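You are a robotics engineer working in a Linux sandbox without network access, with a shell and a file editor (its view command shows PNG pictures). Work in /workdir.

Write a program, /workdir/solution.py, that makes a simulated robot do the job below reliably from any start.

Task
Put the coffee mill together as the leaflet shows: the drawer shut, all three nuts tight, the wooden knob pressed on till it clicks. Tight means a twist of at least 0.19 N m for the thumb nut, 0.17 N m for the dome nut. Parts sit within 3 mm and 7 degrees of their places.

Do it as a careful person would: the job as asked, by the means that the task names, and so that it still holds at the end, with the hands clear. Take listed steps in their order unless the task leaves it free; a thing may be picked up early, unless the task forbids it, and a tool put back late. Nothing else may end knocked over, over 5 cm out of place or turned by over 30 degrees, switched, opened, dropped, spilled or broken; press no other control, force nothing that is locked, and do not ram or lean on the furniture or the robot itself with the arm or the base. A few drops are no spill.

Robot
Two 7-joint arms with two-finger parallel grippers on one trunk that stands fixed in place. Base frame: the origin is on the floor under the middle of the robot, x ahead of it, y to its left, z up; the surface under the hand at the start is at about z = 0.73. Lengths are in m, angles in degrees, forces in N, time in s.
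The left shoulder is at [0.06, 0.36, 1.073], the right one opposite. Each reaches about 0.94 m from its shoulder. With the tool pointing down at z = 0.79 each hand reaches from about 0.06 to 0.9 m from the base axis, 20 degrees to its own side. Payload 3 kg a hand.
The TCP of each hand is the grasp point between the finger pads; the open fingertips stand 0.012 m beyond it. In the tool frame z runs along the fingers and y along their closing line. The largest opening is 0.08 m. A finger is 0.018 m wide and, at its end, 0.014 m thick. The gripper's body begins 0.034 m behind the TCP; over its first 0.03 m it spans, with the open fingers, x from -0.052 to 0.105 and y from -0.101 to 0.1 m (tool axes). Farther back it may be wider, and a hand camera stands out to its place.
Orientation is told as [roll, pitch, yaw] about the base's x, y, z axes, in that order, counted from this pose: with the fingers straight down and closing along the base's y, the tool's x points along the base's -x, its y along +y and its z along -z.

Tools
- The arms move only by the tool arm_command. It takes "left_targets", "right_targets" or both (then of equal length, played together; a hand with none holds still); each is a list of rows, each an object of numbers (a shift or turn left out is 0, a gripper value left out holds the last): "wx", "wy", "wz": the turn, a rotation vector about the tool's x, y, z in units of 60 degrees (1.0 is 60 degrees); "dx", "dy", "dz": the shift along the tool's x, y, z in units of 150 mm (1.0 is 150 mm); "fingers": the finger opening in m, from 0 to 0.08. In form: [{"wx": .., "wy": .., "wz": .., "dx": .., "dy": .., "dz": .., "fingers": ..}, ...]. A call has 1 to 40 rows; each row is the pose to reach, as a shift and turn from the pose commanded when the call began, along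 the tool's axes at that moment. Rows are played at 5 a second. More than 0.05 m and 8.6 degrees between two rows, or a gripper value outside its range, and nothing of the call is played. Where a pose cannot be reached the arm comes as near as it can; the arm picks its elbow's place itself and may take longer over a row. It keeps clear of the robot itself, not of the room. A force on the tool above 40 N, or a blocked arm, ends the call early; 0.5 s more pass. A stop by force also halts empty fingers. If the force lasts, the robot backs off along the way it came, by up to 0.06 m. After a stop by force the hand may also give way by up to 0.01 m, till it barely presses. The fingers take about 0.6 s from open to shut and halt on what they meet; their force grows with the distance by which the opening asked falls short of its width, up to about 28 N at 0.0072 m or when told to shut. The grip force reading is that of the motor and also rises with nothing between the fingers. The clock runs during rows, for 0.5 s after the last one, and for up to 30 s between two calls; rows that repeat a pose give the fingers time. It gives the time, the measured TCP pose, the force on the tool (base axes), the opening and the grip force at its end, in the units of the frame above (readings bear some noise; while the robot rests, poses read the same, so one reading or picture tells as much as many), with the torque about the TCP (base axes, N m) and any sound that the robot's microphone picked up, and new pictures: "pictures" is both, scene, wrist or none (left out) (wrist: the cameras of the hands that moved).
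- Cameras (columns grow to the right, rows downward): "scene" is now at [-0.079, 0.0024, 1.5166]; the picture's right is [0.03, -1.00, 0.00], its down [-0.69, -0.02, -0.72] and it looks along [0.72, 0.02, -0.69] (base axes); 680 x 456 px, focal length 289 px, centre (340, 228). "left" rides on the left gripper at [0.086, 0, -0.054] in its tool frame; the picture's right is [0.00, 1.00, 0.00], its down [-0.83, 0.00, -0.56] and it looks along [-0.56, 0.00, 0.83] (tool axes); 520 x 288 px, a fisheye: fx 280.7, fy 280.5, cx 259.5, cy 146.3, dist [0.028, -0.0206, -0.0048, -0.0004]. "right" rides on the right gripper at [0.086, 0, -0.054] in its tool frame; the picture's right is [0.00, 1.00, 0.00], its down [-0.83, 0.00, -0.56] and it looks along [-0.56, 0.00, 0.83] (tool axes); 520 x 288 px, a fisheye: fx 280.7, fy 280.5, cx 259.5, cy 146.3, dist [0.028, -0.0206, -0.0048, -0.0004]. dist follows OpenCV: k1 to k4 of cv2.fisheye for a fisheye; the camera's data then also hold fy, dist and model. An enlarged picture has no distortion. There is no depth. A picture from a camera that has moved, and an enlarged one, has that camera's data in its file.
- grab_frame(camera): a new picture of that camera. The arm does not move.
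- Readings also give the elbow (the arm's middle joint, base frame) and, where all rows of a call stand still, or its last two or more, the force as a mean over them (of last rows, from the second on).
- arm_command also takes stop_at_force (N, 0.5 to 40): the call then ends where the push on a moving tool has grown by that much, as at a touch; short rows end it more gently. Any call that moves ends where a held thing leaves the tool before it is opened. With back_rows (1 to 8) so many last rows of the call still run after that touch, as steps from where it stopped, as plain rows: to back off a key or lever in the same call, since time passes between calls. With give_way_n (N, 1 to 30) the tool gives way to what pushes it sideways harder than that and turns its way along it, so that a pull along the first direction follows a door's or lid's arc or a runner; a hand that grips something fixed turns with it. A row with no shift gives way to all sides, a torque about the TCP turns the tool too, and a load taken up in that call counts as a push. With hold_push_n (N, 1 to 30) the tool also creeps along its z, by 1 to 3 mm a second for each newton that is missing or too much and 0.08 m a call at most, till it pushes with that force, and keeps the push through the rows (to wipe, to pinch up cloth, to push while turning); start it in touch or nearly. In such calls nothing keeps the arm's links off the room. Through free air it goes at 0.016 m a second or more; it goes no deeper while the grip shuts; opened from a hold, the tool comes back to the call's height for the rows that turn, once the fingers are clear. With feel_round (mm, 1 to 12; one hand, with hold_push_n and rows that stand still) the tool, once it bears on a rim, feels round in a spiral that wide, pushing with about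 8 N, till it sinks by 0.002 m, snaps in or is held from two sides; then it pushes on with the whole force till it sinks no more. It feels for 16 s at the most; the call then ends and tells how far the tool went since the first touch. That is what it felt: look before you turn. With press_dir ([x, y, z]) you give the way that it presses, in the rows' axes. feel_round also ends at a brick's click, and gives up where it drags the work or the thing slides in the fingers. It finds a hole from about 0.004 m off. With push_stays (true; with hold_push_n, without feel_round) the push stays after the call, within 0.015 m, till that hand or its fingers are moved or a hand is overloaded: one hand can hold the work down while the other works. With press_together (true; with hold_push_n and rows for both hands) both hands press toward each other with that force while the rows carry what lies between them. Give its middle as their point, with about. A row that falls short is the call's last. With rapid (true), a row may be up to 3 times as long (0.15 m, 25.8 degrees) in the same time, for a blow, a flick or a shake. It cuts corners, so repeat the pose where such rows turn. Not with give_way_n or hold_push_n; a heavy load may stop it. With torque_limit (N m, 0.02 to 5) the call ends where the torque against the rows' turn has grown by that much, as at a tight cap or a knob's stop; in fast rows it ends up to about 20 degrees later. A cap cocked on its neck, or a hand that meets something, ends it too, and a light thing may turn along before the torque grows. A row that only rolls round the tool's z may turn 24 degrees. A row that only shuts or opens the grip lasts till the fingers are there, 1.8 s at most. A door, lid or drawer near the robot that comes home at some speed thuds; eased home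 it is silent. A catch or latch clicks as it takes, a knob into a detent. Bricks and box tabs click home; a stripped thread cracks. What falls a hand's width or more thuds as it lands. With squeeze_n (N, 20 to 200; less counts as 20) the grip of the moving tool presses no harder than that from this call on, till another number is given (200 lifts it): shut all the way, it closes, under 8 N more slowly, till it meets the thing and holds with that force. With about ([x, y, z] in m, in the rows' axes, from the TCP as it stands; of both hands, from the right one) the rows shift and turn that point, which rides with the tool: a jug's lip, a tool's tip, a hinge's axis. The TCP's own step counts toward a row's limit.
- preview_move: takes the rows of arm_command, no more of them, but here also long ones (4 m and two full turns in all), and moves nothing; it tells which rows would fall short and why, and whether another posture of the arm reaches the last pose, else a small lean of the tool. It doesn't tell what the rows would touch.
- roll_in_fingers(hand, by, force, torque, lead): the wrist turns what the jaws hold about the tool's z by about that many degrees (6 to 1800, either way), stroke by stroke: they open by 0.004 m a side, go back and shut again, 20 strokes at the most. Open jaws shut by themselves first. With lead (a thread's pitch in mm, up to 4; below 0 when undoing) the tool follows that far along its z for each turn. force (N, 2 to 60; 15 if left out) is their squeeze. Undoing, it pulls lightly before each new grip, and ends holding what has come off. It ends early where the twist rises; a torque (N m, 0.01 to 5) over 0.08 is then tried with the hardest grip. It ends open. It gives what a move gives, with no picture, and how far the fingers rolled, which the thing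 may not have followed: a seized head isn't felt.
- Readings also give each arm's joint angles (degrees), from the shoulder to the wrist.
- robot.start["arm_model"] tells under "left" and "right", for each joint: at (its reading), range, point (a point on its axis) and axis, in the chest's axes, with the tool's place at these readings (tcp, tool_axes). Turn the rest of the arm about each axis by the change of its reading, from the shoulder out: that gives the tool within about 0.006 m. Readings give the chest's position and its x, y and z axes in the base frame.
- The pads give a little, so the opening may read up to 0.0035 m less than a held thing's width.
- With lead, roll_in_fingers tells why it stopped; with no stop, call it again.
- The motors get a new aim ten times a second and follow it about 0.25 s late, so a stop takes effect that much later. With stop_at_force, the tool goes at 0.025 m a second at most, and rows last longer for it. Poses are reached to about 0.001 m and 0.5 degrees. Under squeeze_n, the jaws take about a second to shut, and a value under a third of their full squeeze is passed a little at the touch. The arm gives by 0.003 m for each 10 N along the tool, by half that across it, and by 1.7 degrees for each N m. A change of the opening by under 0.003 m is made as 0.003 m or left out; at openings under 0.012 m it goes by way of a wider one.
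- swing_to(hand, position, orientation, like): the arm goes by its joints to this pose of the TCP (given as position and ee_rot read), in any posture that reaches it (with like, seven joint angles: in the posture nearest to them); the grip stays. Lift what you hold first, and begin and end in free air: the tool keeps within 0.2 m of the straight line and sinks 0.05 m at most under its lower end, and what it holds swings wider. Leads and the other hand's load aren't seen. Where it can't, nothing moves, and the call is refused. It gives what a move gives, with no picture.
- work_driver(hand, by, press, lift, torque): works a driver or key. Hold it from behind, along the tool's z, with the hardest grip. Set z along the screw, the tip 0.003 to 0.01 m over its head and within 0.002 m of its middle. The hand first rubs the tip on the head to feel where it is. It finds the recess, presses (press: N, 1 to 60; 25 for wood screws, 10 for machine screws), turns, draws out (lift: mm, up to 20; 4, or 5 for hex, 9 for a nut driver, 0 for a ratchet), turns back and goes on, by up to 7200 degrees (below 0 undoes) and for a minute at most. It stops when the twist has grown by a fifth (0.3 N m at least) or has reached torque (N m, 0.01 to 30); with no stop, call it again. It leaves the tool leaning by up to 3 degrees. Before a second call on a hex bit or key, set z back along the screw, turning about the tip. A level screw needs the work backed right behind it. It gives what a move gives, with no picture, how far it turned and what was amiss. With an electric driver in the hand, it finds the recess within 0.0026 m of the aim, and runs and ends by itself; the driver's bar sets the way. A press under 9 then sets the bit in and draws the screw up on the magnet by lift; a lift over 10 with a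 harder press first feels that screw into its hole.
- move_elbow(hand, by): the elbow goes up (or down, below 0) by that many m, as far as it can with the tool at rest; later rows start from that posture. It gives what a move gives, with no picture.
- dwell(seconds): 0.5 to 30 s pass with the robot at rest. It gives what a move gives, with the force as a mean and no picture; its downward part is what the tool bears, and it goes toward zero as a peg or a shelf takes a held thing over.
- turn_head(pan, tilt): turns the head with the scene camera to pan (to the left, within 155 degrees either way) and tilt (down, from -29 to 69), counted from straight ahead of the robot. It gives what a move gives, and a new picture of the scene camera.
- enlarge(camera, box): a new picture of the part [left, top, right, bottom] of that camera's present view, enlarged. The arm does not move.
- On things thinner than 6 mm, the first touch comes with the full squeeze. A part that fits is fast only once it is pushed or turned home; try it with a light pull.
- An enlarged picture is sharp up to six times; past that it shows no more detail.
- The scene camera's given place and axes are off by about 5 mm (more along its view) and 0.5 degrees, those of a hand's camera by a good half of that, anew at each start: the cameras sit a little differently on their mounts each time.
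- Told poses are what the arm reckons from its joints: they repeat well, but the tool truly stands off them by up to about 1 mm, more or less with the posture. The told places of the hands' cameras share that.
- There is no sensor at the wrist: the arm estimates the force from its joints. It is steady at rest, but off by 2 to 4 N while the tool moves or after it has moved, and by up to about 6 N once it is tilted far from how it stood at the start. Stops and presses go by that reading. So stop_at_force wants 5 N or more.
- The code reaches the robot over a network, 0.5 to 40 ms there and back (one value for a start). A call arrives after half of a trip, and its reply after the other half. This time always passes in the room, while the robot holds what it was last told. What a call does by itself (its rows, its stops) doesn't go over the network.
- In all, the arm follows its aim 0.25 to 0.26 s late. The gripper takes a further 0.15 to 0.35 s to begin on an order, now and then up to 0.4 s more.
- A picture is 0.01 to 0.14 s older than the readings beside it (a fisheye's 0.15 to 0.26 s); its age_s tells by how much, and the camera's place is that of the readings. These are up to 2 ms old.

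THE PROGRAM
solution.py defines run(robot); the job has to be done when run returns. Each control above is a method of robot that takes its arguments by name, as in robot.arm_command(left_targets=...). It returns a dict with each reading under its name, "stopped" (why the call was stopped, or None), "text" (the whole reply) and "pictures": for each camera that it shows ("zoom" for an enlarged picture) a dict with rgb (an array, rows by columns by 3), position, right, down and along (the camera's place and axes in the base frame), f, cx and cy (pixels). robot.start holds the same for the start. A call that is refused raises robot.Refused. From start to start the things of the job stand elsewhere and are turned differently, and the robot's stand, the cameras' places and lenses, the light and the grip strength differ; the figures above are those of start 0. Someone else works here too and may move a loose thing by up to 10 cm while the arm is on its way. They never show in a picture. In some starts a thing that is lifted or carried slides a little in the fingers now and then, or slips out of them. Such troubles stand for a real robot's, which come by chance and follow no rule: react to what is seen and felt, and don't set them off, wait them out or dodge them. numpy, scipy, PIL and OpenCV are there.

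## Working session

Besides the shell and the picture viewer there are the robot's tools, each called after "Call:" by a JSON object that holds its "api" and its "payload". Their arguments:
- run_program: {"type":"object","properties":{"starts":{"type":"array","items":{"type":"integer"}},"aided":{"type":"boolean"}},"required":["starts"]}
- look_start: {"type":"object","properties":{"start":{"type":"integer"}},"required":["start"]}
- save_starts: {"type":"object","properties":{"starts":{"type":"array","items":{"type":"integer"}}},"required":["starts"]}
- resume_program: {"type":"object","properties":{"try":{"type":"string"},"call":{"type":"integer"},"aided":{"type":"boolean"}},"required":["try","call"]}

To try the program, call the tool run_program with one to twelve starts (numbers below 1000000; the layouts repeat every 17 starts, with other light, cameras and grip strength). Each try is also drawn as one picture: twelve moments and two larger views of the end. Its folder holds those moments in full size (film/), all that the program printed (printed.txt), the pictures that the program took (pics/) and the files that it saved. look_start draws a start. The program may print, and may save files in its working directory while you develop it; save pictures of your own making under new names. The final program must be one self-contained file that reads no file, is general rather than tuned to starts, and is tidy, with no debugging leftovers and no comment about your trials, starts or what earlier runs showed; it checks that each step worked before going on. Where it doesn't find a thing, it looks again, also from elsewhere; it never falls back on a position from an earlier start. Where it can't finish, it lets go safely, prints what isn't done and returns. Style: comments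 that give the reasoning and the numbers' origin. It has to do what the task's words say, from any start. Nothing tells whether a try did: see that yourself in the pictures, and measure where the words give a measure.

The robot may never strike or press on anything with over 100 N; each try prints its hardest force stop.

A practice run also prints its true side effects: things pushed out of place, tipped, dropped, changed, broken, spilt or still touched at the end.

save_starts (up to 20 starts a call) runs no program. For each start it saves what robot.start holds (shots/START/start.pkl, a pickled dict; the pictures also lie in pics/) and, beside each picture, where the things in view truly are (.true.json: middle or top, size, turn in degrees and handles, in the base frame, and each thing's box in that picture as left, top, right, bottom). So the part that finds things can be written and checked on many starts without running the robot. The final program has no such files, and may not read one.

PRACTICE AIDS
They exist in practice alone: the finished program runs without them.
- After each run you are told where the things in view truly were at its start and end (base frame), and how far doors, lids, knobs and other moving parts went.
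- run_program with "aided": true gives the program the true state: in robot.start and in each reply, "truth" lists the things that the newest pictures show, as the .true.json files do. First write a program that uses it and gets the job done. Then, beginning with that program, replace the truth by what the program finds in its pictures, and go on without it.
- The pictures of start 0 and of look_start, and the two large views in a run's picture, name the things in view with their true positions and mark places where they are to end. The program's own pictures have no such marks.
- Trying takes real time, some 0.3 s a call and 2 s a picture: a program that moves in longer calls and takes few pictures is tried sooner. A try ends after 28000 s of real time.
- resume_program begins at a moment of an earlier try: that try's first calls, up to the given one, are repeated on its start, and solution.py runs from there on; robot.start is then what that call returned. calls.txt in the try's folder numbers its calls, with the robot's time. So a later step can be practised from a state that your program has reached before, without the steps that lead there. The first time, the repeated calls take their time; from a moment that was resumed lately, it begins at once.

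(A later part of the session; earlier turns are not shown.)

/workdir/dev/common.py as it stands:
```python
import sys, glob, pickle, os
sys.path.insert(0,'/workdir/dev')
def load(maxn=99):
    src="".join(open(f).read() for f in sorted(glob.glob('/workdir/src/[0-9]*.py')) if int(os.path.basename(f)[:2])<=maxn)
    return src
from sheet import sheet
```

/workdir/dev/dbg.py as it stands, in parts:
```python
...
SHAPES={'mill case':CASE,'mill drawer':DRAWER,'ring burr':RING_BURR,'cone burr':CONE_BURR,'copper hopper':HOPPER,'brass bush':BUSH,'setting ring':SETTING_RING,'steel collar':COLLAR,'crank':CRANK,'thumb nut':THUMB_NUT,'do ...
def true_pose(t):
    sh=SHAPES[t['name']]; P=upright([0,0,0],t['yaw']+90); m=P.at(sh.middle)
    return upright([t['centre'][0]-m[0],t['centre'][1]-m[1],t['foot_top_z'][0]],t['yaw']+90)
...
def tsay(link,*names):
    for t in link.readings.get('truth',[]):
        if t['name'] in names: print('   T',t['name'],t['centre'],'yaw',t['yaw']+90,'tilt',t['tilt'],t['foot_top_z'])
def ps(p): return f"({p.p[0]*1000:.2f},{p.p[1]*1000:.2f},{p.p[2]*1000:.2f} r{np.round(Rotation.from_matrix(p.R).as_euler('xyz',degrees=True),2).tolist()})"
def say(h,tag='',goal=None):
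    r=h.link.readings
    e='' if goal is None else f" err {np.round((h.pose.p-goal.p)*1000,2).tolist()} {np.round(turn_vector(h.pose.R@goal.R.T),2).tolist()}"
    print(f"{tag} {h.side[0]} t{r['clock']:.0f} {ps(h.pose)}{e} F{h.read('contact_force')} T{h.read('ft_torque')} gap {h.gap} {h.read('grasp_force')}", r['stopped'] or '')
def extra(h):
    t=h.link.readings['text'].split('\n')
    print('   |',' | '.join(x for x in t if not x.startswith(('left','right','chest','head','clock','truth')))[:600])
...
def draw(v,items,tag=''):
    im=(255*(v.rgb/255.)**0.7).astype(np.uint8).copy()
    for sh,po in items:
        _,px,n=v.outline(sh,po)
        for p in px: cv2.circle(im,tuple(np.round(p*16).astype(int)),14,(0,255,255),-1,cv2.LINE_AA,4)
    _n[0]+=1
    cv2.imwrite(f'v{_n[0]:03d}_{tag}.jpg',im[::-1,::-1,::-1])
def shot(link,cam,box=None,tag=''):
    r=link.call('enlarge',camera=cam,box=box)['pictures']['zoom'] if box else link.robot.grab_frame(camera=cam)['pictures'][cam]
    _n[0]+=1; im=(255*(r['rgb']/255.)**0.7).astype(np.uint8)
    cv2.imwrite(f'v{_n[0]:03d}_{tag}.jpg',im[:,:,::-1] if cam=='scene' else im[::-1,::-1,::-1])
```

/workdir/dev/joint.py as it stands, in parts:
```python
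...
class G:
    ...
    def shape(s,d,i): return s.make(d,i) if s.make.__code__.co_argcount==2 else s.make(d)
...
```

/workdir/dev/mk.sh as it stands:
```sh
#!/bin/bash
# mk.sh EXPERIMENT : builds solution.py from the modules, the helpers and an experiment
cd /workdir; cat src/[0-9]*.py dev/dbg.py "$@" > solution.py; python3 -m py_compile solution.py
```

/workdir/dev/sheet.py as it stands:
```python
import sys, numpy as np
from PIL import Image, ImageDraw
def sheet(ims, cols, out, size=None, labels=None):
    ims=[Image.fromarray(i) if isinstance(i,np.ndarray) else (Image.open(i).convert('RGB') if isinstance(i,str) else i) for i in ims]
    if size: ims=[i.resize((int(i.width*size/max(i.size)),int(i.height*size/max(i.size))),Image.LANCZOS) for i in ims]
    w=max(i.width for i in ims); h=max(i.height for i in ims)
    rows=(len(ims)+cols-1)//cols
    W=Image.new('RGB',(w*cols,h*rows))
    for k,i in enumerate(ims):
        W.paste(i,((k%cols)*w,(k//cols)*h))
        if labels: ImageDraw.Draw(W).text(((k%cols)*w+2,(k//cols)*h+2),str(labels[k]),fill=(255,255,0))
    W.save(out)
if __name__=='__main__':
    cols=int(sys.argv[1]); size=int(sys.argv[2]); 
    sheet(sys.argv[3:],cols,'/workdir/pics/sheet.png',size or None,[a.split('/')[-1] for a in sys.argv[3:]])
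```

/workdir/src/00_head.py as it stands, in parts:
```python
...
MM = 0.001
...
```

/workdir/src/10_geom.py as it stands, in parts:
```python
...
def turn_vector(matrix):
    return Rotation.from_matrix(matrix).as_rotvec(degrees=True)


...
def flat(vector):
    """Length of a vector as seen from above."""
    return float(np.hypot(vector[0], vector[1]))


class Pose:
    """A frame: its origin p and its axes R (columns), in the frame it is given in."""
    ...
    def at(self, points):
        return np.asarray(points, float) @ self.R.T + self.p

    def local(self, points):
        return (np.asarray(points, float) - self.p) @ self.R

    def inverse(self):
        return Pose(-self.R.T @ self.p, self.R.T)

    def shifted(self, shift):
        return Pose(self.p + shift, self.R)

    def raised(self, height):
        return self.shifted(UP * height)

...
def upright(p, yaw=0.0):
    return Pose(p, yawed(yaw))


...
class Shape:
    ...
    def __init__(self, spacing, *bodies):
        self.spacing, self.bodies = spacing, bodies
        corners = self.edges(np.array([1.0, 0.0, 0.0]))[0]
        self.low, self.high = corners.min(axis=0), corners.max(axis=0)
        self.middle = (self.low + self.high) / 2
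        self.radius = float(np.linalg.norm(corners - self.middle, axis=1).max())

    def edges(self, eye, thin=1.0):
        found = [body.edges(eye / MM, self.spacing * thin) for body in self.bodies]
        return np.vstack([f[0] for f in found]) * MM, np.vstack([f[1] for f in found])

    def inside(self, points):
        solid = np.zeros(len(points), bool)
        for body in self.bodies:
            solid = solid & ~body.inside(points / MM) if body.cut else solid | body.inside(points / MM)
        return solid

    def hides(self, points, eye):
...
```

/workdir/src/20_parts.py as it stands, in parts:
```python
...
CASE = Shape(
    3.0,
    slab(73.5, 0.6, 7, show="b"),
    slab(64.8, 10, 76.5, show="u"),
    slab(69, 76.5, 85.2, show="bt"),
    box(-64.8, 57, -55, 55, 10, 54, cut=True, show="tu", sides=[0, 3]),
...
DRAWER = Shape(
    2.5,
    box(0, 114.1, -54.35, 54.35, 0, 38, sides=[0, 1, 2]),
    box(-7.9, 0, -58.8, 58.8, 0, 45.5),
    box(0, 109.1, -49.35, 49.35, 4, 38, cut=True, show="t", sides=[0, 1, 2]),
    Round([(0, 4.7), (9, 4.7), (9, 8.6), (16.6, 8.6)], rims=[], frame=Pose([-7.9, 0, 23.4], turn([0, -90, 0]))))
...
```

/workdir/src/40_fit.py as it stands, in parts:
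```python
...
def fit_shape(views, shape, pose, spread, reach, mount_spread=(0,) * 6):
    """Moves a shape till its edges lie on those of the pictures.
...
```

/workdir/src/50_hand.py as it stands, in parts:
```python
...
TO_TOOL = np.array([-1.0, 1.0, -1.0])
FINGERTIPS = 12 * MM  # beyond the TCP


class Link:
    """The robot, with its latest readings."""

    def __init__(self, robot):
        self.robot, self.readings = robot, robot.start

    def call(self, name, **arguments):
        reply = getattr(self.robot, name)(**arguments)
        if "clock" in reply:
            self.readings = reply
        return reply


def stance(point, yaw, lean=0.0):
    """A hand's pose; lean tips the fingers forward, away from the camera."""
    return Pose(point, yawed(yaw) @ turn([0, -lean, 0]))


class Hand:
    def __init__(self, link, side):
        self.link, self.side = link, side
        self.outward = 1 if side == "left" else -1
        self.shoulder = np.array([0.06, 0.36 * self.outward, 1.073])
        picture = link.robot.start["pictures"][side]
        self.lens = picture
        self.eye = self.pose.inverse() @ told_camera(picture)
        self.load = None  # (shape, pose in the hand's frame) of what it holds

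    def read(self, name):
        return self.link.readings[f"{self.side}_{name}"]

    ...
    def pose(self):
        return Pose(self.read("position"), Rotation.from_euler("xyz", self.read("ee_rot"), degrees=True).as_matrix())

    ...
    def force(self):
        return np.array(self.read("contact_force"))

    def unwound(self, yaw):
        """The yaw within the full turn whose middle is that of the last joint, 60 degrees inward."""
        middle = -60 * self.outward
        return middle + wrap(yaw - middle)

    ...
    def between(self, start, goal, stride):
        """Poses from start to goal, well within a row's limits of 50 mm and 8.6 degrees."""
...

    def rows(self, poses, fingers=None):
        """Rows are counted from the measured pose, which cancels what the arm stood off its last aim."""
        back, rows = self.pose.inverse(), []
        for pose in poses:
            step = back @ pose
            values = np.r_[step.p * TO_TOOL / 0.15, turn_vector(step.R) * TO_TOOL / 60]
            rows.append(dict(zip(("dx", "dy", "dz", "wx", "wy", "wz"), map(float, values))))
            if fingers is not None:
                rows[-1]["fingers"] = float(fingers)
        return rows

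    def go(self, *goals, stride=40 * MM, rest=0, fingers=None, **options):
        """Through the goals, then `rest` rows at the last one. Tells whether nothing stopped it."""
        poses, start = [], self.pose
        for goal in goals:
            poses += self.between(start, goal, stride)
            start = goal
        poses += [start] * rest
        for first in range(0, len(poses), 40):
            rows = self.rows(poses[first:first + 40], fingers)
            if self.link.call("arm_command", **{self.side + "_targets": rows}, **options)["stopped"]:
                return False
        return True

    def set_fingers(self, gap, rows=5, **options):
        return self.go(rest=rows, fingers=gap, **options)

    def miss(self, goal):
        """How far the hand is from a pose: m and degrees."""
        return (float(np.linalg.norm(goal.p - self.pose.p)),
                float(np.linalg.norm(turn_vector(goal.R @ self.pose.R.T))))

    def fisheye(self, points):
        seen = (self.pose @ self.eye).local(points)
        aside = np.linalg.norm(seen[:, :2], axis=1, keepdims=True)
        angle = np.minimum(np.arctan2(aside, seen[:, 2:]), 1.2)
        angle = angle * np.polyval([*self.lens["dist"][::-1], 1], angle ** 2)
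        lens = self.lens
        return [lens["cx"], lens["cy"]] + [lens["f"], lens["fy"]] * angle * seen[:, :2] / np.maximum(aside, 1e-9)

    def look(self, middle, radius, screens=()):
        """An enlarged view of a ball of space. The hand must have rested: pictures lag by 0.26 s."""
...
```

Call:
{"api": "run_program", "payload": {"starts": [0], "aided": true}}

```text
start 0: the program ran to its end; ended at 115 s after 103 calls; force stops 0; side effects: none; picture: runs/010_start0/film.png
truly, at the start (base frame, m): mill case middle [0.783, -0.041, 0.78], turned -117.0 degrees; mill drawer middle [0.632, 0.194, 0.753], turned -83.0 degrees; ring burr middle [0.616, -0.068, 0.742], turned -84.0 degrees; cone burr middle [0.604, -0.199, 0.787], turned -89.0 degrees; copper hopper middle [0.818, 0.169, 0.753], turned -71.0 degrees; brass bush middle [0.634, -0.135, 0.736], turned -117.0 degrees; setting ring middle [0.693, -0.293, 0.734], turned -83.0 degrees; steel collar middle [0.605, -0.297, 0.735], turned -72.0 degrees; crank middle [0.747, -0.256, 0.743], turned -93.0 degrees; thumb nut middle [0.596, 0.309, 0.741], turned -80.0 degrees; thumb nut middle [0.763, 0.297, 0.741], turned -89.0 degrees; dome nut middle [0.779, -0.36, 0.741], turned -83.0 degrees; wooden knob middle [0.927, -0.17, 0.75], turned -80.0 degrees
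truly, at the end (base frame, m): mill case middle [0.783, -0.041, 0.78], turned -117.0 degrees; mill drawer middle [0.632, 0.194, 0.753], turned -83.0 degrees; ring burr middle [0.616, -0.068, 0.742], turned -84.0 degrees; cone burr middle [0.604, -0.199, 0.787], turned -89.0 degrees; copper hopper middle [0.818, 0.169, 0.753], turned -71.0 degrees; brass bush middle [0.634, -0.135, 0.736], turned -117.0 degrees; setting ring middle [0.693, -0.293, 0.734], turned -83.0 degrees; steel collar middle [0.605, -0.297, 0.735], turned -72.0 degrees; crank middle [0.747, -0.256, 0.743], turned -93.0 degrees; thumb nut middle [0.596, 0.309, 0.741], turned -80.0 degrees; thumb nut middle [0.763, 0.297, 0.741], turned -89.0 degrees; dome nut middle [0.779, -0.36, 0.741], turned -83.0 degrees; wooden knob middle [0.927, -0.17, 0.75], turned -80.0 degrees; black lead middle [0.656, 0.534, 0.732]
[-0.7, -2.5, 2.0] T[0.23, 0.04, 0.08] gap 0.0801 0.1 
down25 r t41 (660.00,29.90,925.50 r[-0.4, 0.0, 59.8]) err [0.0, -0.1, 0.5] [-0.2, -0.35, -0.2] F[0.4, -0.8, 1.6] T[0.24, 0.05, 0.03] gap 0.0801 0.0 
down28 r t42 (660.00,29.90,922.50 r[0.3, -0.1, 59.8]) err [0.0, -0.1, 0.5] [0.24, 0.21, -0.2] F[0.9, 1.0, 1.5] T[-0.01, 0.09, -0.03] gap 0.0801 0.1 
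down30 r t43 (660.70,30.20,919.70 r[0.0, -0.3, 60.3]) err [0.7, 0.2, -0.3] [0.26, -0.15, 0.3] F[-1.1, 0.4, 1.5] T[0.01, -0.1, -0.04] gap 0.0801 0.1 
go r t46 (699.40,30.50,949.60 r[0.0, 0.2, 134.9]) err [-0.6, 0.5, -0.4] [-0.14, -0.14, -0.1] F[-0.5, -0.7, -0.7] T[0.12, 0.03, -0.05] gap 0.0801 0.0 
trim r t47 (700.40,30.10,950.20 r[0.4, -0.1, 134.9]) err [0.4, 0.1, 0.2] [-0.21, 0.35, -0.1] F[-0.5, 0.5, 0.2] T[0.21, -0.02, 0.06] gap 0.0801 0.0 
trim r t48 (700.30,30.00,950.40 r[0.0, 0.2, 135.4]) err [0.3, 0.0, 0.4] [-0.14, -0.14, 0.4] F[-0.2, 0.5, -0.5] T[0.02, -0.13, 0.2] gap 0.0801 0.1 
trim r t49 (699.10,29.70,949.40 r[-0.4, -0.1, 134.9]) err [-0.9, -0.3, -0.6] [0.35, -0.21, -0.1] F[1.0, -1.0, 0.5] T[0.19, 0.18, 0.09] gap 0.0801 0.1 
down10 r t50 (700.60,29.50,940.70 r[0.4, -0.1, 134.9]) err [0.6, -0.5, 0.7] [-0.21, 0.35, -0.1] F[-0.7, -0.3, 0.9] T[0.12, 0.13, 0.15] gap 0.0801 0.1 
down20 r t51 (699.80,30.20,929.30 r[-0.1, 0.2, 134.8]) err [-0.2, 0.2, -0.7] [-0.07, -0.21, -0.2] F[-0.7, -1.1, 2.0] T[0.32, 0.03, 0.16] gap 0.0801 0.1 
down25 r t52 (699.70,30.10,925.30 r[-0.4, -0.1, 135.4]) err [-0.3, 0.1, 0.3] [0.35, -0.21, 0.4] F[-2.4, -2.0, 2.3] T[0.35, -0.03, 0.05] gap 0.0801 0.0 
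down28 r t52 (700.20,30.40,922.30 r[0.3, -0.1, 134.8]) err [0.2, 0.4, 0.3] [-0.14, 0.28, -0.2] F[-1.5, -1.4, 1.8] T[0.34, -0.14, -0.05] gap 0.0801 0.1 
down30 r t53 (700.10,30.30,920.10 r[0.3, -0.1, 134.9]) err [0.1, 0.3, 0.1] [-0.14, 0.28, -0.1] F[-1.3, -1.1, 2.0] T[0.16, -0.21, 0.03] gap 0.0801 0.1 
behind 28 touch at 10 {'name': 'cone burr', 'centre': [0.604, -0.199, 0.787], 'size': [0.03, 0.03, 0.114], 'yaw': -89.0, 'tilt': 0, 'foot_top_z': [0.73, 0.844]}
behind 38 touch at 18 {'name': 'cone burr', 'centre': [0.605, -0.199, 0.787], 'size': [0.03, 0.03, 0.114], 'yaw': -89.0, 'tilt': 1, 'foot_top_z': [0.73, 0.844]}
behind 48 touch at 52 {'name': 'cone burr', 'centre': [0.605, -0.199, 0.787], 'size': [0.03, 0.03, 0.114], 'yaw': -89.0, 'tilt': 1, 'foot_top_z': [0.73, 0.845]}
behind 58 touch at 54 {'name': 'cone burr', 'centre': [0.605, -0.199, 0.787], 'size': [0.03, 0.03, 0.114], 'yaw': -89.0, 'tilt': 1, 'foot_top_z': [0.73, 0.844]}
```

```bash
cd /workdir/runs/010_start0; head -24 printed.txt | cut -c1-150; python3 ../../dev/sheet.py 2 600 v00*.jpg
```

```text
(-86.00,0.10,54.40 r[145.67, -0.07, 89.93]) (-86.10,-0.20,55.20 r[145.66, -0.06, 89.96])
 l t6 (600.10,250.10,1000.00 r[0.2, -30.2, -89.9]) F[-0.9, -1.0, -1.0] T[0.05, -0.02, -0.01] gap 0.0801 0.0 
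 r t6 (599.80,-99.80,999.90 r[0.0, 0.0, 0.0]) F[1.6, -0.9, 0.0] T[0.15, 0.15, 0.13] gap 0.0801 0.0 
 l t15 (600.50,250.40,970.30 r[-0.1, -55.0, -89.9]) F[-1.1, -1.0, -0.2] T[0.02, 0.04, -0.05] gap 0.0801 0.0 
go r t26 (660.20,29.90,949.90 r[0.0, 0.1, -0.1]) err [0.2, -0.1, -0.1] [0.0, 0.1, -0.1] F[-0.8, 0.0, 1.9] T[0.13, -0.06, 0.11] gap 0.0801 0.1 
trim r t26 (660.20,29.90,949.90 r[0.0, 0.1, -0.1]) err [0.2, -0.1, -0.1] [0.0, 0.1, -0.1] F[-0.9, -0.1, 2.0] T[0.14, -0.05, 0.1] gap 0.0801 0.0 
trim r t27 (659.80,30.80,949.80 r[0.0, -0.2, 0.2]) err [-0.2, 0.8, -0.2] [0.0, -0.2, 0.2] F[1.8, 0.1, 2.0] T[0.28, 0.17, 0.06] gap 0.0801 0.0 
trim r t28 (659.70,29.80,949.90 r[0.0, -0.2, 0.2]) err [-0.3, -0.2, -0.1] [0.0, -0.2, 0.2] F[1.4, 0.3, 1.9] T[0.18, 0.13, 0.22] gap 0.0801 0.0 
down10 r t29 (660.20,30.00,940.50 r[0.0, 0.3, -0.3]) err [0.2, 0.0, 0.5] [0.0, 0.3, -0.3] F[0.7, 0.3, 2.6] T[0.17, 0.1, 0.24] gap 0.0801 0.1 
down20 r t30 (660.30,30.00,930.00 r[0.0, -0.2, 0.2]) err [0.3, 0.0, 0.0] [0.0, -0.2, 0.2] F[2.0, -0.6, 3.0] T[0.15, 0.28, 0.28] gap 0.0801 0.0 
down25 r t32 (659.90,29.80,924.70 r[0.0, 0.3, -0.3]) err [-0.1, -0.2, -0.3] [0.0, 0.3, -0.3] F[1.2, -0.1, 3.5] T[0.16, 0.19, 0.16] gap 0.0801 0.1 
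down28 r t32 (659.90,30.30,922.80 r[0.1, -0.3, 0.3]) err [-0.1, 0.3, 0.8] [0.1, -0.3, 0.3] F[-0.3, 0.6, 2.2] T[0.03, 0.03, 0.1] gap 0.0801 0.1 
down30 r t33 (659.80,29.70,919.10 r[0.0, 0.2, -0.2]) err [-0.2, -0.3, -0.9] [0.0, 0.2, -0.2] F[-0.1, 0.3, 3.1] T[0.11, -0.11, 0.14] gap 0.0801 0.0 
go r t36 (660.30,30.30,950.00 r[-0.1, 0.0, 60.1]) err [0.3, 0.3, 0.0] [-0.05, -0.09, 0.1] F[-0.3, 1.0, -0.5] T[-0.04, 0.05, 0.0] gap 0.0801 0.1 
trim r t37 (660.30,30.20,950.10 r[-0.2, 0.0, 60.1]) err [0.3, 0.2, 0.1] [-0.1, -0.17, 0.1] F[-0.3, 1.0, -0.5] T[-0.04, 0.06, -0.01] gap 0.0801 0.1 
trim r t38 (659.50,29.20,950.40 r[-0.2, 0.0, 60.1]) err [-0.5, -0.8, 0.4] [-0.1, -0.17, 0.1] F[0.7, 1.1, -0.6] T[0.04, 0.07, 0.05] gap 0.0801 0.0 
trim r t39 (660.20,30.10,949.40 r[0.3, -0.1, 59.8]) err [0.2, 0.1, -0.6] [0.24, 0.21, -0.2] F[-0.4, -0.7, 0.2] T[0.17, -0.09, 0.15] gap 0.0801 0.0 
down10 r t40 (659.70,30.10,940.20 r[0.3, -0.1, 59.8]) err [-0.3, 0.1, 0.2] [0.24, 0.21, -0.2] F[0.8, -0.5, -0.7] T[0.09, 0.15, 0.12] gap 0.0801 0.1 
down20 r t41 (659.90,30.00,929.60 r[-0.0, 0.3, 60.3]) err [-0.1, 0.0, -0.4] [-0.26, 0.15, 0.3] F[-0.7, -2.5, 2.0] T[0.23, 0.04, 0.08] gap 0.0801 0.1 
down25 r t41 (660.00,29.90,925.50 r[-0.4, 0.0, 59.8]) err [0.0, -0.1, 0.5] [-0.2, -0.35, -0.2] F[0.4, -0.8, 1.6] T[0.24, 0.05, 0.03] gap 0.0801 0.0 
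down28 r t42 (660.00,29.90,922.50 r[0.3, -0.1, 59.8]) err [0.0, -0.1, 0.5] [0.24, 0.21, -0.2] F[0.9, 1.0, 1.5] T[-0.01, 0.09, -0.03] gap 0.0801 0.1 
down30 r t43 (660.70,30.20,919.70 r[0.0, -0.3, 60.3]) err [0.7, 0.2, -0.3] [0.26, -0.15, 0.3] F[-1.1, 0.4, 1.5] T[0.01, -0.1, -0.04] gap 0.0801 0.1 
go r t46 (699.40,30.50,949.60 r[0.0, 0.2, 134.9]) err [-0.6, 0.5, -0.4] [-0.14, -0.14, -0.1] F[-0.5, -0.7, -0.7] T[0.12, 0.03, -0.05] gap 0.0801 0.0 
trim r t47 (700.40,30.10,950.20 r[0.4, -0.1, 134.9]) err [0.4, 0.1, 0.2] [-0.21, 0.35, -0.1] F[-0.5, 0.5, 0.2] T[0.21, -0.02, 0.06] gap 0.0801 0.0 
```

View /workdir/pics/sheet.png

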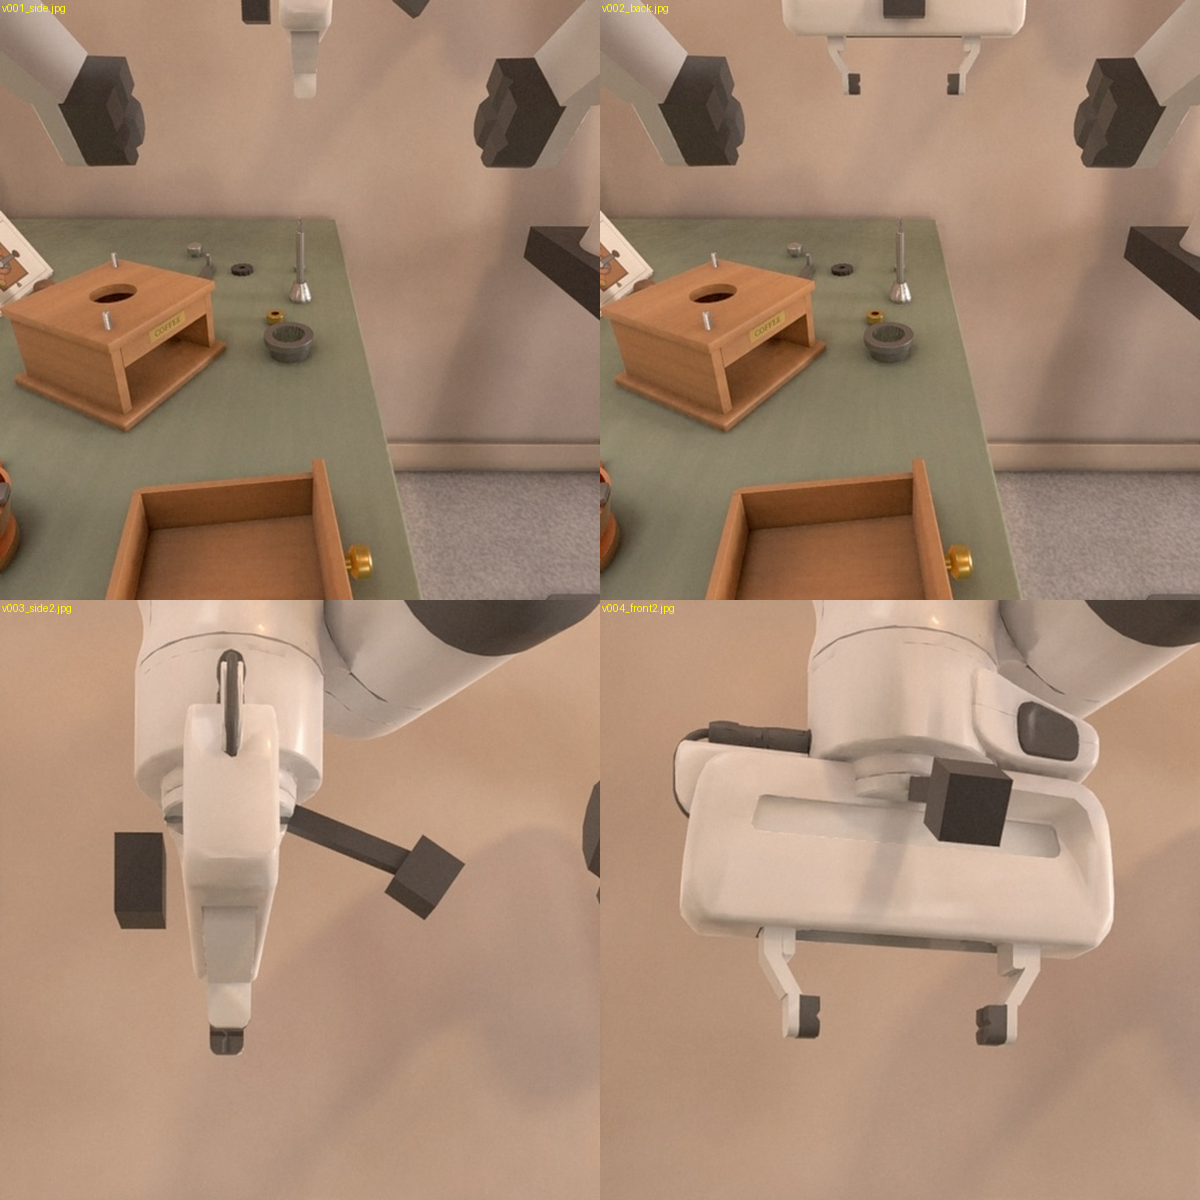

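```bash
cd /workdir; cat > dev/x2.py <<'E'
def run(robot):
    link=Link(robot); L,R=Hand(link,'left'),Hand(link,'right')
    L.go(stance([0.45,0.45,1.1],0))
    aim=[R.pose]
    def mv(g,stride=.04,rest=0,tag='',**k):
        poses=R.between(aim[0],g,stride)+[g]*rest; back=aim[0].inverse(); rows=[]
        for p in poses:
            s=back@p; rows.append(dict(zip(("dx","dy","dz","wx","wy","wz"),map(float,np.r_[s.p*TO_TOOL/.15,turn_vector(s.R)*TO_TOOL/60]))))
        r=link.call('arm_command',right_targets=rows,**k); aim[0]=g
        print(f"{tag:8s}",np.round((R.pose.p-g.p)*1000,1).tolist(),np.round(turn_vector(R.pose.R@g.R.T),2).tolist(),R.read('contact_force'),R.read('joint angles') if tag=='go' else '')
    for n,g in enumerate((stance([0.66,0.03,0.95],0),stance([0.66,0.03,0.95],60),stance([0.7,0.03,0.95],135),stance([0.7,0.03,0.95],-25))):
        mv(g,rest=3,tag='go'); mv(g,rest=3,tag='hold')
        for h in (10,20,25,28,30,31): mv(g.raised(-h*MM),stride=5*MM,tag=f'down{h}',**({'stop_at_force':8} if n%2 else {}))
        for d in (0.2,0.4,0.6,0.4,0.2,0): mv(g.shifted([0,d*MM,-.031]),tag=f'y{d}')
        if n==0:
            for d in (0.2,0.4,0.6,0.4,0.2,0): mv(g.shifted([d*MM,0,-.031]),tag=f'x{d}')
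    print(link.readings['text'][:1800])
E
dev/mk.sh dev/x2.py; python3 - <<'E'
import pickle,numpy as np,sys
sys.path.insert(0,'/workdir/dev')
from common import *
exec(load(30))
def ray(f,px):
    rgb,cp,cR,F,c,hp,hR=pickle.load(open('/workdir/runs/010_start0/'+f,'rb'))
    s=rgb.shape[1]/600; u=np.array([rgb.shape[1]-px[0]*s,rgb.shape[0]-px[1]*s]); H=Pose(hp,hR)
    return H.local(cp)*1000,np.r_[(u-c)/F,1]@cR.T@hR
def hit(f,px,ax,val):
    o,d=ray(f,px); return np.round(o+d*(val-o[ax])/d[ax],1)
print(ray('side.pkl',(300,300))[0],ray('front.pkl',(300,300))[0])
for px in ((114,232),(163,232),(115,310),(164,310),(118,328),(166,328)): print('box',hit('side.pkl',px,1,20),hit('side.pkl',px,1,-20))
for px in ((425,235),(465,265),(433,305),(386,290),(424,319)): print('cam',hit('side.pkl',px,1,14),hit('side.pkl',px,1,-14))
for px in ((185,110),(277,110),(188,255),(277,255),(195,290),(270,290)): print('palm',hit('side.pkl',px,1,95))
for px in ((942,770),(1012,775),(940,842),(1000,846)): print('camf',hit('front.pkl',(px[0]-600,px[1]-600),0,-100))
for px in ((685,912),(1112,935),(700,760),(783,1030),(760,955),(803,997),(820,1030),(1018,1040),(1040,975)): print('palmf',hit('front.pkl',(px[0]-600,px[1]-600),0,-10))
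E
```

```text
[  2.25810426 444.3962844  -68.56741973] [-430.28146859  113.51070692  -68.06741973]
box [50.4 20.  81.2] [ 54.9 -20.   95.3]
box [28.5 20.  81.2] [ 31.  -20.   95.3]
box [50.  20.  46.5] [ 54.5 -20.   57.3]
box [28.1 20.  46.5] [ 30.6 -20.   57.4]
box [48.6 20.  38.5] [ 53.  -20.   48.6]
box [27.2 20.  38.5] [ 29.6 -20.   48.6]
cam [-89.7  14.   82.1] [-95.7 -14.   91.9]
cam [-107.9   14.    68.6] [-115.   -14.    77.5]
cam [-93.4  14.   50.5] [-99.6 -14.   58.3]
cam [-72.1  14.   57.3] [-76.9 -14.   65.5]
cam [-89.3  14.   44.2] [-95.3 -14.   51.5]
palm [15.8 95.  99.3]
palm [-18.   95.   99.3]
palm [14.7 95.  46.3]
palm [-18.   95.   46.4]
palm [12.2 95.  33.5]
palm [-15.4  95.   33.6]
camf [-100.    11.    74.1]
camf [-100.   -15.8   75.1]
camf [-100.    11.7   48.4]
camf [-100.   -11.2   48.9]
palmf [-10.   97.8  40.6]
palmf [ -10.  -102.3   43. ]
palmf [-10.   91.3 105.8]
palmf [-10.   55.9  -8.2]
palmf [-10.   65.9  24.1]
palmf [-10.   47.1   6.7]
palmf [-10.   39.5  -7.6]
palmf [-10.  -54.2  -8.9]
palmf [-10.  -65.2  22. ]
```

Call:
{"api": "run_program", "payload": {"starts": [0]}}

```text
start 0: the program ran to its end; ended at 65 s after 63 calls; force stops 0; side effects: none; picture: runs/011_start0/film.png
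truly, at the start (base frame, m): mill case middle [0.783, -0.041, 0.78], turned -117.0 degrees; mill drawer middle [0.632, 0.194, 0.753], turned -83.0 degrees; ring burr middle [0.616, -0.068, 0.742], turned -84.0 degrees; cone burr middle [0.604, -0.199, 0.787], turned -89.0 degrees; copper hopper middle [0.818, 0.169, 0.753], turned -71.0 degrees; brass bush middle [0.634, -0.135, 0.736], turned -117.0 degrees; setting ring middle [0.693, -0.293, 0.734], turned -83.0 degrees; steel collar middle [0.605, -0.297, 0.735], turned -72.0 degrees; crank middle [0.747, -0.256, 0.743], turned -93.0 degrees; thumb nut middle [0.596, 0.309, 0.741], turned -80.0 degrees; thumb nut middle [0.763, 0.297, 0.741], turned -89.0 degrees; dome nut middle [0.779, -0.36, 0.741], turned -83.0 degrees; wooden knob middle [0.927, -0.17, 0.75], turned -80.0 degrees
truly, at the end (base frame, m): mill case middle [0.783, -0.041, 0.78], turned -117.0 degrees; mill drawer middle [0.632, 0.194, 0.753], turned -83.0 degrees; ring burr middle [0.616, -0.068, 0.742], turned -84.0 degrees; cone burr middle [0.604, -0.199, 0.787], turned -89.0 degrees; copper hopper middle [0.818, 0.169, 0.753], turned -71.0 degrees; brass bush middle [0.634, -0.135, 0.736], turned -117.0 degrees; setting ring middle [0.693, -0.293, 0.734], turned -83.0 degrees; steel collar middle [0.605, -0.297, 0.735], turned -72.0 degrees; crank middle [0.747, -0.256, 0.743], turned -93.0 degrees; thumb nut middle [0.596, 0.309, 0.741], turned -80.0 degrees; thumb nut middle [0.763, 0.297, 0.741], turned -89.0 degrees; dome nut middle [0.779, -0.36, 0.741], turned -83.0 degrees; wooden knob middle [0.927, -0.17, 0.75], turned -80.0 degrees; leaflet middle [1.073, -0.073, 0.863], turned -90.0 degrees; black lead middle [0.656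, 0.534, 0.732]
.14, -0.1] [-0.1, -0.8, 0.3] 
down10   [0.0, 0.1, -0.1] [-0.07, -0.07, -0.1] [0.5, -1.8, 2.3] 
down20   [0.0, 0.2, -0.4] [-0.07, -0.07, -0.1] [2.2, 0.5, 1.7] 
down25   [0.0, 0.0, 0.2] [-0.07, -0.07, -0.1] [0.9, 0.2, 1.9] 
down28   [-0.3, 0.0, -0.1] [-0.07, -0.07, -0.1] [0.7, -0.7, 2.1] 
down30   [0.0, 0.1, -0.4] [-0.07, -0.07, -0.1] [-0.2, -0.5, 2.9] 
down31   [0.1, 0.2, -0.4] [-0.0, -0.14, -0.1] [0.0, -1.3, 1.7] 
y0.2     [0.0, 0.0, -0.4] [-0.07, -0.07, -0.1] [0.1, -1.4, 1.8] 
y0.4     [0.0, -0.1, -0.3] [-0.07, -0.07, -0.1] [0.1, -1.4, 1.7] 
y0.6     [0.0, -0.3, -0.4] [-0.07, -0.07, -0.1] [0.1, -1.2, 1.7] 
y0.4     [0.0, -0.1, -0.4] [-0.07, -0.07, -0.1] [0.1, -1.3, 1.6] 
y0.2     [0.0, 0.1, -0.4] [-0.07, -0.07, -0.1] [0.0, -1.3, 1.8] 
y0       [0.1, 0.2, -0.3] [-0.07, -0.07, -0.1] [0.1, -1.4, 1.7] 
go       [0.2, 0.3, -0.1] [0.17, 0.14, 0.2] [1.5, -1.2, 0.1] [26.6, 44.2, 6.9, 70.8, -5.1, 65.3, 58.6]
hold     [0.2, 0.3, -0.2] [0.17, 0.14, 0.2] [1.5, -1.2, 0.1] 
down10   [0.2, 0.2, -0.6] [0.17, 0.14, 0.2] [0.3, 0.1, 1.4] 
down20   [0.4, 0.3, 0.0] [0.17, 0.14, 0.2] [-0.8, 1.7, 3.1] 
down25   [0.6, 0.3, 0.3] [0.17, 0.14, 0.2] [-0.2, 0.8, 2.9] 
down28   [0.3, 0.4, 0.2] [0.17, 0.14, 0.2] [-0.9, 1.4, 2.4] 
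down30   [0.6, -0.7, 0.4] [0.17, 0.14, 0.2] [-0.3, 0.9, 0.7] 
down31   [0.2, -0.3, -0.1] [0.17, 0.14, 0.2] [0.7, 1.3, 1.1] 
y0.2     [0.3, -0.6, 0.1] [0.17, 0.14, 0.2] [0.7, 1.2, 1.2] 
y0.4     [0.3, -0.8, 0.1] [0.17, 0.14, 0.2] [0.7, 1.3, 1.1] 
y0.6     [0.4, 0.3, 0.0] [0.17, 0.14, 0.2] [0.8, -0.2, 1.8] 
y0.4     [0.5, 0.4, 0.0] [0.17, 0.14, 0.2] [0.7, -0.1, 1.9] 
y0.2     [0.9, -0.2, 0.1] [0.17, 0.14, 0.2] [0.3, -0.7, 2.2] 
y0       [0.8, 0.1, 0.0] [0.17, 0.14, 0.2] [0.3, -0.8, 2.1] 
clock: 65.4
left_position: [0.4511, 0.4493, 1.1]
left_ee_rot: [0.0, 0.0, 0.0]
left_contact_force: [-0.2, 1.1, -1.7]
left_ft_torque: [-0.06, 0.16, -0.12]
left_finger_gap: 0.0801
left_grasp_force: 0.0
left_joint angles: [1.7, -27.8, -13.0, 141.6, -6.6, 65.7, -7.1]
left_elbow: [-0.016, 0.3809, 1.39]
right_position: [0.7008, 0.0301, 0.919]
right_ee_rot: [0.1, 0.2, -24.8]
right_contact_force: [0.3, -0.8, 2.1]
right_ft_torque: [0.17, 0.22, 0.15]
right_finger_gap: 0.0801
right_grasp_force: 0.0
right_joint angles: [26.7, 46.1, 6.7, 72.1, -5.2, 62.1, 58.6]
right_elbow: [0.3099, -0.2239, 1.233]
right joints allow a turn about the tool's z of: [70.0, -290.0]
chest position: [-0.0002, 0.0001, 1.073]
chest axes: [[1.0, 0.0, 0.0], [0.0, 1.0, 0.0], [0.0, 0.0, 1.0]]
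head pan, tilt: [1.7, 43.6]
```

```bash
cd /workdir/runs/011_start0; head -35 printed.txt | cut -c1-100
```

```text
go       [0.2, 0.0, 0.2] [0.0, 0.0, 0.0] [-0.5, 0.0, -0.5] [23.5, 37.1, 12.3, 83.6, -8.5, 60.3, 37.6
hold     [0.2, -0.1, 0.3] [0.0, 0.0, 0.0] [-0.6, 0.0, -0.4] 
down10   [0.0, 0.0, 0.1] [0.0, 0.0, 0.0] [0.7, -0.5, 0.1] 
down20   [-0.1, 0.1, -0.1] [0.0, 0.0, 0.0] [1.2, 0.0, 0.8] 
down25   [0.1, 0.3, 0.3] [0.0, 0.0, 0.0] [0.5, 0.3, 1.2] 
down28   [0.1, 0.2, 0.1] [0.0, 0.0, 0.0] [1.3, -0.2, 1.1] 
down30   [0.4, 0.2, -0.1] [0.0, 0.0, 0.0] [1.0, -0.4, 0.1] 
down31   [0.2, 0.1, 0.0] [0.0, 0.0, 0.0] [0.9, -0.9, 0.4] 
y0.2     [0.3, -0.1, 0.1] [0.0, 0.0, 0.0] [0.9, -0.9, 0.4] 
y0.4     [0.3, -0.3, 0.1] [0.0, 0.0, 0.0] [0.9, -0.8, 0.3] 
y0.6     [0.3, -0.5, 0.1] [0.0, 0.0, 0.0] [1.0, -0.9, 0.4] 
y0.4     [0.3, -0.3, 0.1] [0.0, 0.0, 0.0] [1.0, -0.8, 0.4] 
y0.2     [0.3, -0.1, 0.1] [0.0, 0.0, 0.0] [1.0, -0.8, 0.4] 
y0       [0.3, 0.1, 0.1] [0.0, 0.0, 0.0] [1.0, -0.8, 0.4] 
x0.2     [0.1, 0.1, 0.1] [0.0, 0.0, 0.0] [0.9, -0.9, 0.4] 
x0.4     [-0.1, 0.1, 0.1] [0.0, 0.0, 0.0] [1.0, -0.9, 0.4] 
x0.6     [-0.3, 0.1, 0.1] [0.0, 0.0, 0.0] [1.0, -0.9, 0.4] 
x0.4     [-0.1, 0.1, 0.1] [0.0, 0.0, 0.0] [0.9, -0.9, 0.4] 
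x0.2     [0.1, 0.1, 0.1] [0.0, 0.0, 0.0] [0.9, -0.9, 0.4] 
x0       [0.3, 0.1, 0.1] [0.0, 0.0, 0.0] [0.9, -0.8, 0.4] 
go       [0.0, 0.3, 0.3] [-0.01, -0.22, -0.0] [-0.2, -1.0, -1.2] [16.0, 38.5, 22.2, 83.5, -15.7, 61.
hold     [0.0, 0.3, 0.3] [-0.01, -0.22, -0.0] [-0.2, -1.0, -1.2] 
down10   [-0.3, 0.0, 0.3] [-0.01, -0.22, -0.0] [-0.5, -1.3, 2.8] 
down20   [0.0, 0.5, -0.4] [-0.01, -0.22, -0.0] [1.5, -0.1, 2.4] 
down25   [-0.4, 0.2, 0.3] [-0.01, -0.22, -0.0] [1.3, -1.3, 1.7] 
down28   [-0.2, 0.2, 0.3] [-0.01, -0.22, -0.0] [1.1, -1.1, 3.0] 
down30   [-0.5, 0.2, 0.2] [-0.01, -0.22, -0.0] [1.1, -1.2, 2.7] 
down31   [-0.3, 0.4, 0.2] [-0.01, -0.22, -0.0] [1.1, -0.8, 2.7] 
y0.2     [-0.3, 0.2, 0.2] [-0.01, -0.22, -0.0] [1.1, -1.0, 2.7] 
y0.4     [-0.3, 0.0, 0.2] [-0.01, -0.22, -0.0] [1.1, -0.8, 2.8] 
y0.6     [-0.3, -0.2, 0.2] [-0.01, -0.22, -0.0] [1.2, -0.8, 2.8] 
y0.4     [-0.3, 0.0, 0.2] [-0.01, -0.22, -0.0] [1.2, -0.8, 2.7] 
y0.2     [-0.3, 0.2, 0.2] [-0.01, -0.22, -0.0] [1.1, -0.9, 2.8] 
y0       [-0.3, 0.4, 0.2] [-0.01, -0.22, -0.0] [1.1, -0.9, 2.7] 
go       [0.1, 0.0, 0.0] [0.0, 0.0, -0.1] [-0.1, -0.9, 0.2] [10.1, 48.5, 32.5, 70.2, -25.8, 68.2, -9
```

```bash
cd /workdir/src; python3 - <<'E'
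s=open('50_hand.py').read()
s=s.replace('''        self.load = None ''','''        self.aim = self.pose  # the pose last commanded, from which rows are counted
        self.load = None ''')
s=s.replace("60 degrees inward","70 degrees inward").replace("middle = -60 *","middle = -70 *")
a=s.index('    def rows(self'); b=s.index('    def set_fingers')
s=s[:a]+'''    def rows(self, poses, fingers=None):
        back, rows = self.aim.inverse(), []
        for pose in poses:
            step = back @ pose
            values = np.r_[step.p * TO_TOOL / 0.15, turn_vector(step.R) * TO_TOOL / 60]
            rows.append(dict(zip(("dx", "dy", "dz", "wx", "wy", "wz"), map(float, values))))
            if fingers is not None:
                rows[-1]["fingers"] = float(fingers)
        return rows

    def go(self, *goals, stride=40 * MM, rest=0, fingers=None, **options):
        """Through the goals, then `rest` rows at the last one. Tells whether nothing stopped it."""
        poses, start = [], self.aim
        for goal in goals:
            poses += self.between(start, goal, stride)
            start = goal
        poses += [start] * rest
        while poses:
            batch, poses = poses[:40], poses[40:]
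            reply = self.link.call("arm_command", **{self.side + "_targets": self.rows(batch, fingers)}, **options)
            self.aim = batch[-1]
            # A stop, a pose out of reach and a steady push all leave the aim where the hand is.
            if reply["stopped"] or "hold_push_n" in options or self.miss(self.aim)[0] > 6 * MM:
                self.aim = self.pose
            if reply["stopped"]:
                return False
        return True

    def trim(self, goal, point=(0, 0, 0), within=0.3 * MM):
        """Brings a point of the hand (given in its frame) to where the goal puts it, seen from above.

        The joints stick and then slip past their aim by a few tenths of a mm, so only
        part of the error is taken out at a time.
        """
        for _ in range(5):
            error = self.pose.at(point) - goal.at(point)
            if flat(error) < within:
                break
            self.aim = self.aim.shifted(0.6 * error * [1, 1, 0])
            self.go(goal, rest=1)

'''+s[b:]
s=s.replace('''FINGERTIPS = 12 * MM  # beyond the TCP
''','''FINGERTIPS = 12 * MM  # beyond the TCP


def lattice(x0, x1, y0, y1, z0, z1):
    """Points in a box (mm), near enough to each other that no part fits between them."""
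    axes = [np.linspace(a, b, int(np.ceil(abs(b - a) / 14)) + 1) for a, b in ((x0, x1), (y0, y1), (z0, z1))]
    return np.stack(np.meshgrid(*axes), axis=-1).reshape(-1, 3) * MM


# The palm, the box on its front and the camera, as the other hand's camera sees them.
HAND_BODY = np.vstack([lattice(-20, 20, -101, 101, 34, 48), lattice(-26, 26, -101, 101, 62, 90),
                       lattice(28, 52, -20, 20, 44, 84), lattice(-108, -70, -14, 14, 42, 84)])


def hand_points(gap):
    half = gap / 2 / MM
    fingers = [lattice(-10, 10, side * half, side * (half + thick), low, high)
               for side in (1, -1) for thick, low, high in ((14, -12, 8), (26, 20, 34))]
    return np.vstack([HAND_BODY, *fingers])
''')
open('50_hand.py','w').write(s)
s=open('10_geom.py').read()
s=s.replace('''        self.radius = float(np.linalg.norm(corners - self.middle, axis=1).max())
''','''        self.radius = float(np.linalg.norm(corners - self.middle, axis=1).max())
        self.girth = float(np.linalg.norm(corners[:, :2], axis=1).max())  # about its z axis
        self.round = self.girth < 1.1 * min(*self.high[:2], *-self.low[:2])
        self.hull = corners[::max(1, len(corners) // 150)]

    def distance(self, points):
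        """From the points to the box or cylinder round the shape; below 0 inside it."""
        beyond = np.maximum(self.low - points, points - self.high)
        if self.round:
            beyond = np.stack([np.linalg.norm(points[..., :2], axis=-1) - self.girth, beyond[..., 2]], axis=-1)
        return np.linalg.norm(np.maximum(beyond, 0), axis=-1) + np.minimum(beyond.max(axis=-1), 0)
''')
open('10_geom.py','w').write(s)
E
cat > /workdir/dev/x3.py <<'E'
TABLE=0.73
ON_TABLE=(8,8,0.5,0,0,0)
def run(robot):
    link=Link(robot); L,R=Hand(link,'left'),Hand(link,'right')
    W={}
    for t in robot.start['truth']:
        if t['name'] in SHAPES: W.setdefault(t['name'],true_pose(t))
    def calibrate(h,name,yaws,heights,yawfree=0):
        sh=SHAPES[name]; P=W[name]; c=P.at(sh.middle); views=[]
        for yaw,hh in zip(yaws,heights):
            h.go(stance([c[0],c[1],TABLE+hh],yaw),rest=4); views.append(h.look(c,sh.radius+8*MM))
        f=fit_shape(views,sh,P,(8,8,0,0,0,yawfree),5,(3,3,3,.4,.4,.4))
        print('cal',h.side,name,ps(f.pose),np.round(f.support,2),'mount',ps(f.mount))
        for v in views: v.camera=v.camera@f.mount
        draw(views[0],[(sh,f.pose)],'cal')
        return f
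    f=calibrate(R,'ring burr',(-60,0,70,140,70),(.13,.13,.13,.13,.22)); R.eye=R.eye@f.mount
    f=calibrate(R,'ring burr',(110,30,-50),(.07,.07,.13))
    R.go(stance([0.55,-0.25,0.95],0))
    f=calibrate(L,'thumb nut',(60,0,-70,-140,-70),(.09,.09,.09,.09,.2)); L.eye=L.eye@f.mount
    f=calibrate(L,'mill drawer',(60,0,-70,-140),(.2,.2,.2,.2),3); W['mill drawer']=f.pose
    # fingertips on the table
    L.go(stance([0.62,0.06,0.85],0),stance([0.62,0.06,0.75],0),fingers=0.03,rest=3); say(L)
    for z in (743,742,741,740,739,738,737):
        L.go(stance([0.62,0.06,z*MM],0),rest=2); say(L,str(z))
        if L.force[2]>9: break
    L.go(stance([0.62,0.06,0.76],0),rest=2); say(L)
    L.go(stance([0.62,0.06,0.73],0),stride=2*MM,stop_at_force=6); say(L); extra(L)
    L.go(stance([0.62,0.06,0.76],0),rest=2); say(L,'up',L.aim)
    # drawer
    D=W['mill drawer']; grip=D@stance([13*MM,51.85*MM,38*MM],0,15)
    L.go(stance([0.62,0.06,0.86],0),grip.raised(.06),grip,fingers=0.025,rest=2)
    L.set_fingers(0.0,6); say(L,'grip')
    held=L.pose.inverse()@D
    L.go(grip.raised(.03),stride=10*MM,rest=4); say(L,'lift'); tsay(link,'mill drawer')
    P=L.pose@held; v=L.look(P.at(DRAWER.middle),DRAWER.radius+10*MM)
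    f=fit_shape([v],DRAWER,P,(2,2,2,3,3,3),5); print('held',ps(P),ps(f.pose),f.support); draw(v,[(DRAWER,f.pose)],'held')
    held=L.pose.inverse()@f.pose; L.load=(DRAWER,held)
    L.go(grip.raised(.05).shifted([0,0.1,0]))
    # case
    C=W['mill case']; g=C@stance([0,-44.5*MM,89*MM],0,15)
    R.go(g.raised(.1),fingers=0.06,rest=4); v=R.look(C.at(CASE.middle),CASE.radius); f=fit_shape([v],CASE,C,(5,5,0,0,0,3),5); print('case',ps(C),ps(f.pose),f.support); draw(v,[(CASE,f.pose)],'case')
    C=f.pose; g=C@stance([0,-44.5*MM,89*MM],0,15)
    R.go(g.raised(.02)); R.go(g,stride=5*MM,stop_at_force=8); R.set_fingers(0.0,6); say(R,'case grip')
    C2=upright([0.71,0.03,TABLE],10)
    R.go(C2@C.inverse()@g,stride=8*MM); say(R,'dragged'); tsay(link,'mill case')
    R.set_fingers(0.06,4); R.go(R.aim.raised(.1),rest=1); tsay(link,'mill case')
    R.go(stance([0.55,-0.25,0.95],0))
    pickle.dump(dict(L=(L.eye.p,L.eye.R),R=(R.eye.p,R.eye.R),held=(held.p,held.R)),open('state.pkl','wb'))
    # insertion
    C=C2; views=[]
    def hand_at(x,up=0): return (C@Pose([x*MM,0,(12.5+up)*MM]))@held.inverse()
    L.go(hand_at(-200,60),hand_at(-200),rest=4)
    views=[L.look(C.at(CASE.middle),CASE.radius)]; f=fit_shape(views,CASE,C,(8,8,0.5,0,0,4),8); print('case',ps(f.pose),f.support); C=f.pose; draw(views[0],[(CASE,C)],'case')
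    L.go(hand_at(-186),rest=4); P=L.pose@held; L.load=None; v=L.look(P.at(DRAWER.middle),DRAWER.radius+10*MM)
    f=fit_shape([v],DRAWER,P,(2,2,2,3,3,3),3); print('held',ps(P),ps(f.pose),f.support); held=L.pose.inverse()@f.pose; L.load=(DRAWER,held)
    v=L.look(C.at([-.065,0,.04]),.075); f=fit_shape([v],CASE,C,(3,3,0.5,0,0,1),2); print('case',ps(f.pose),f.support); C=f.pose; draw(v,[(CASE,C),(DRAWER,L.pose@held)],'both')
    for x in (-182,-176,-160,-130,-98):
        L.go(hand_at(x),stride=4*MM,stop_at_force=8); say(L,str(x),hand_at(x)); tsay(link,'mill case','mill drawer')
    shot(link,'left',None,'in')
    L.go(hand_at(-98,-2.5)); L.set_fingers(0.022); L.go(L.aim@Pose([0,0,.05])); tsay(link,'mill case','mill drawer')
    push=lambda x:C@stance([x*MM,0,38*MM],0,25)
    L.go(push(-150).raised(.05),push(-150),fingers=0.0,rest=2)
    for x in (-120,-106,-103,-101,-99,-97): L.go(push(x),stride=4*MM,stop_at_force=8); say(L,str(x)); extra(L); tsay(link,'mill case','mill drawer')
    L.go(push(-130),push(-130).raised(.1),rest=3); shot(link,'left',None,'shut')
E
/workdir/dev/mk.sh dev/x3.py
```

```text
(no output)
```

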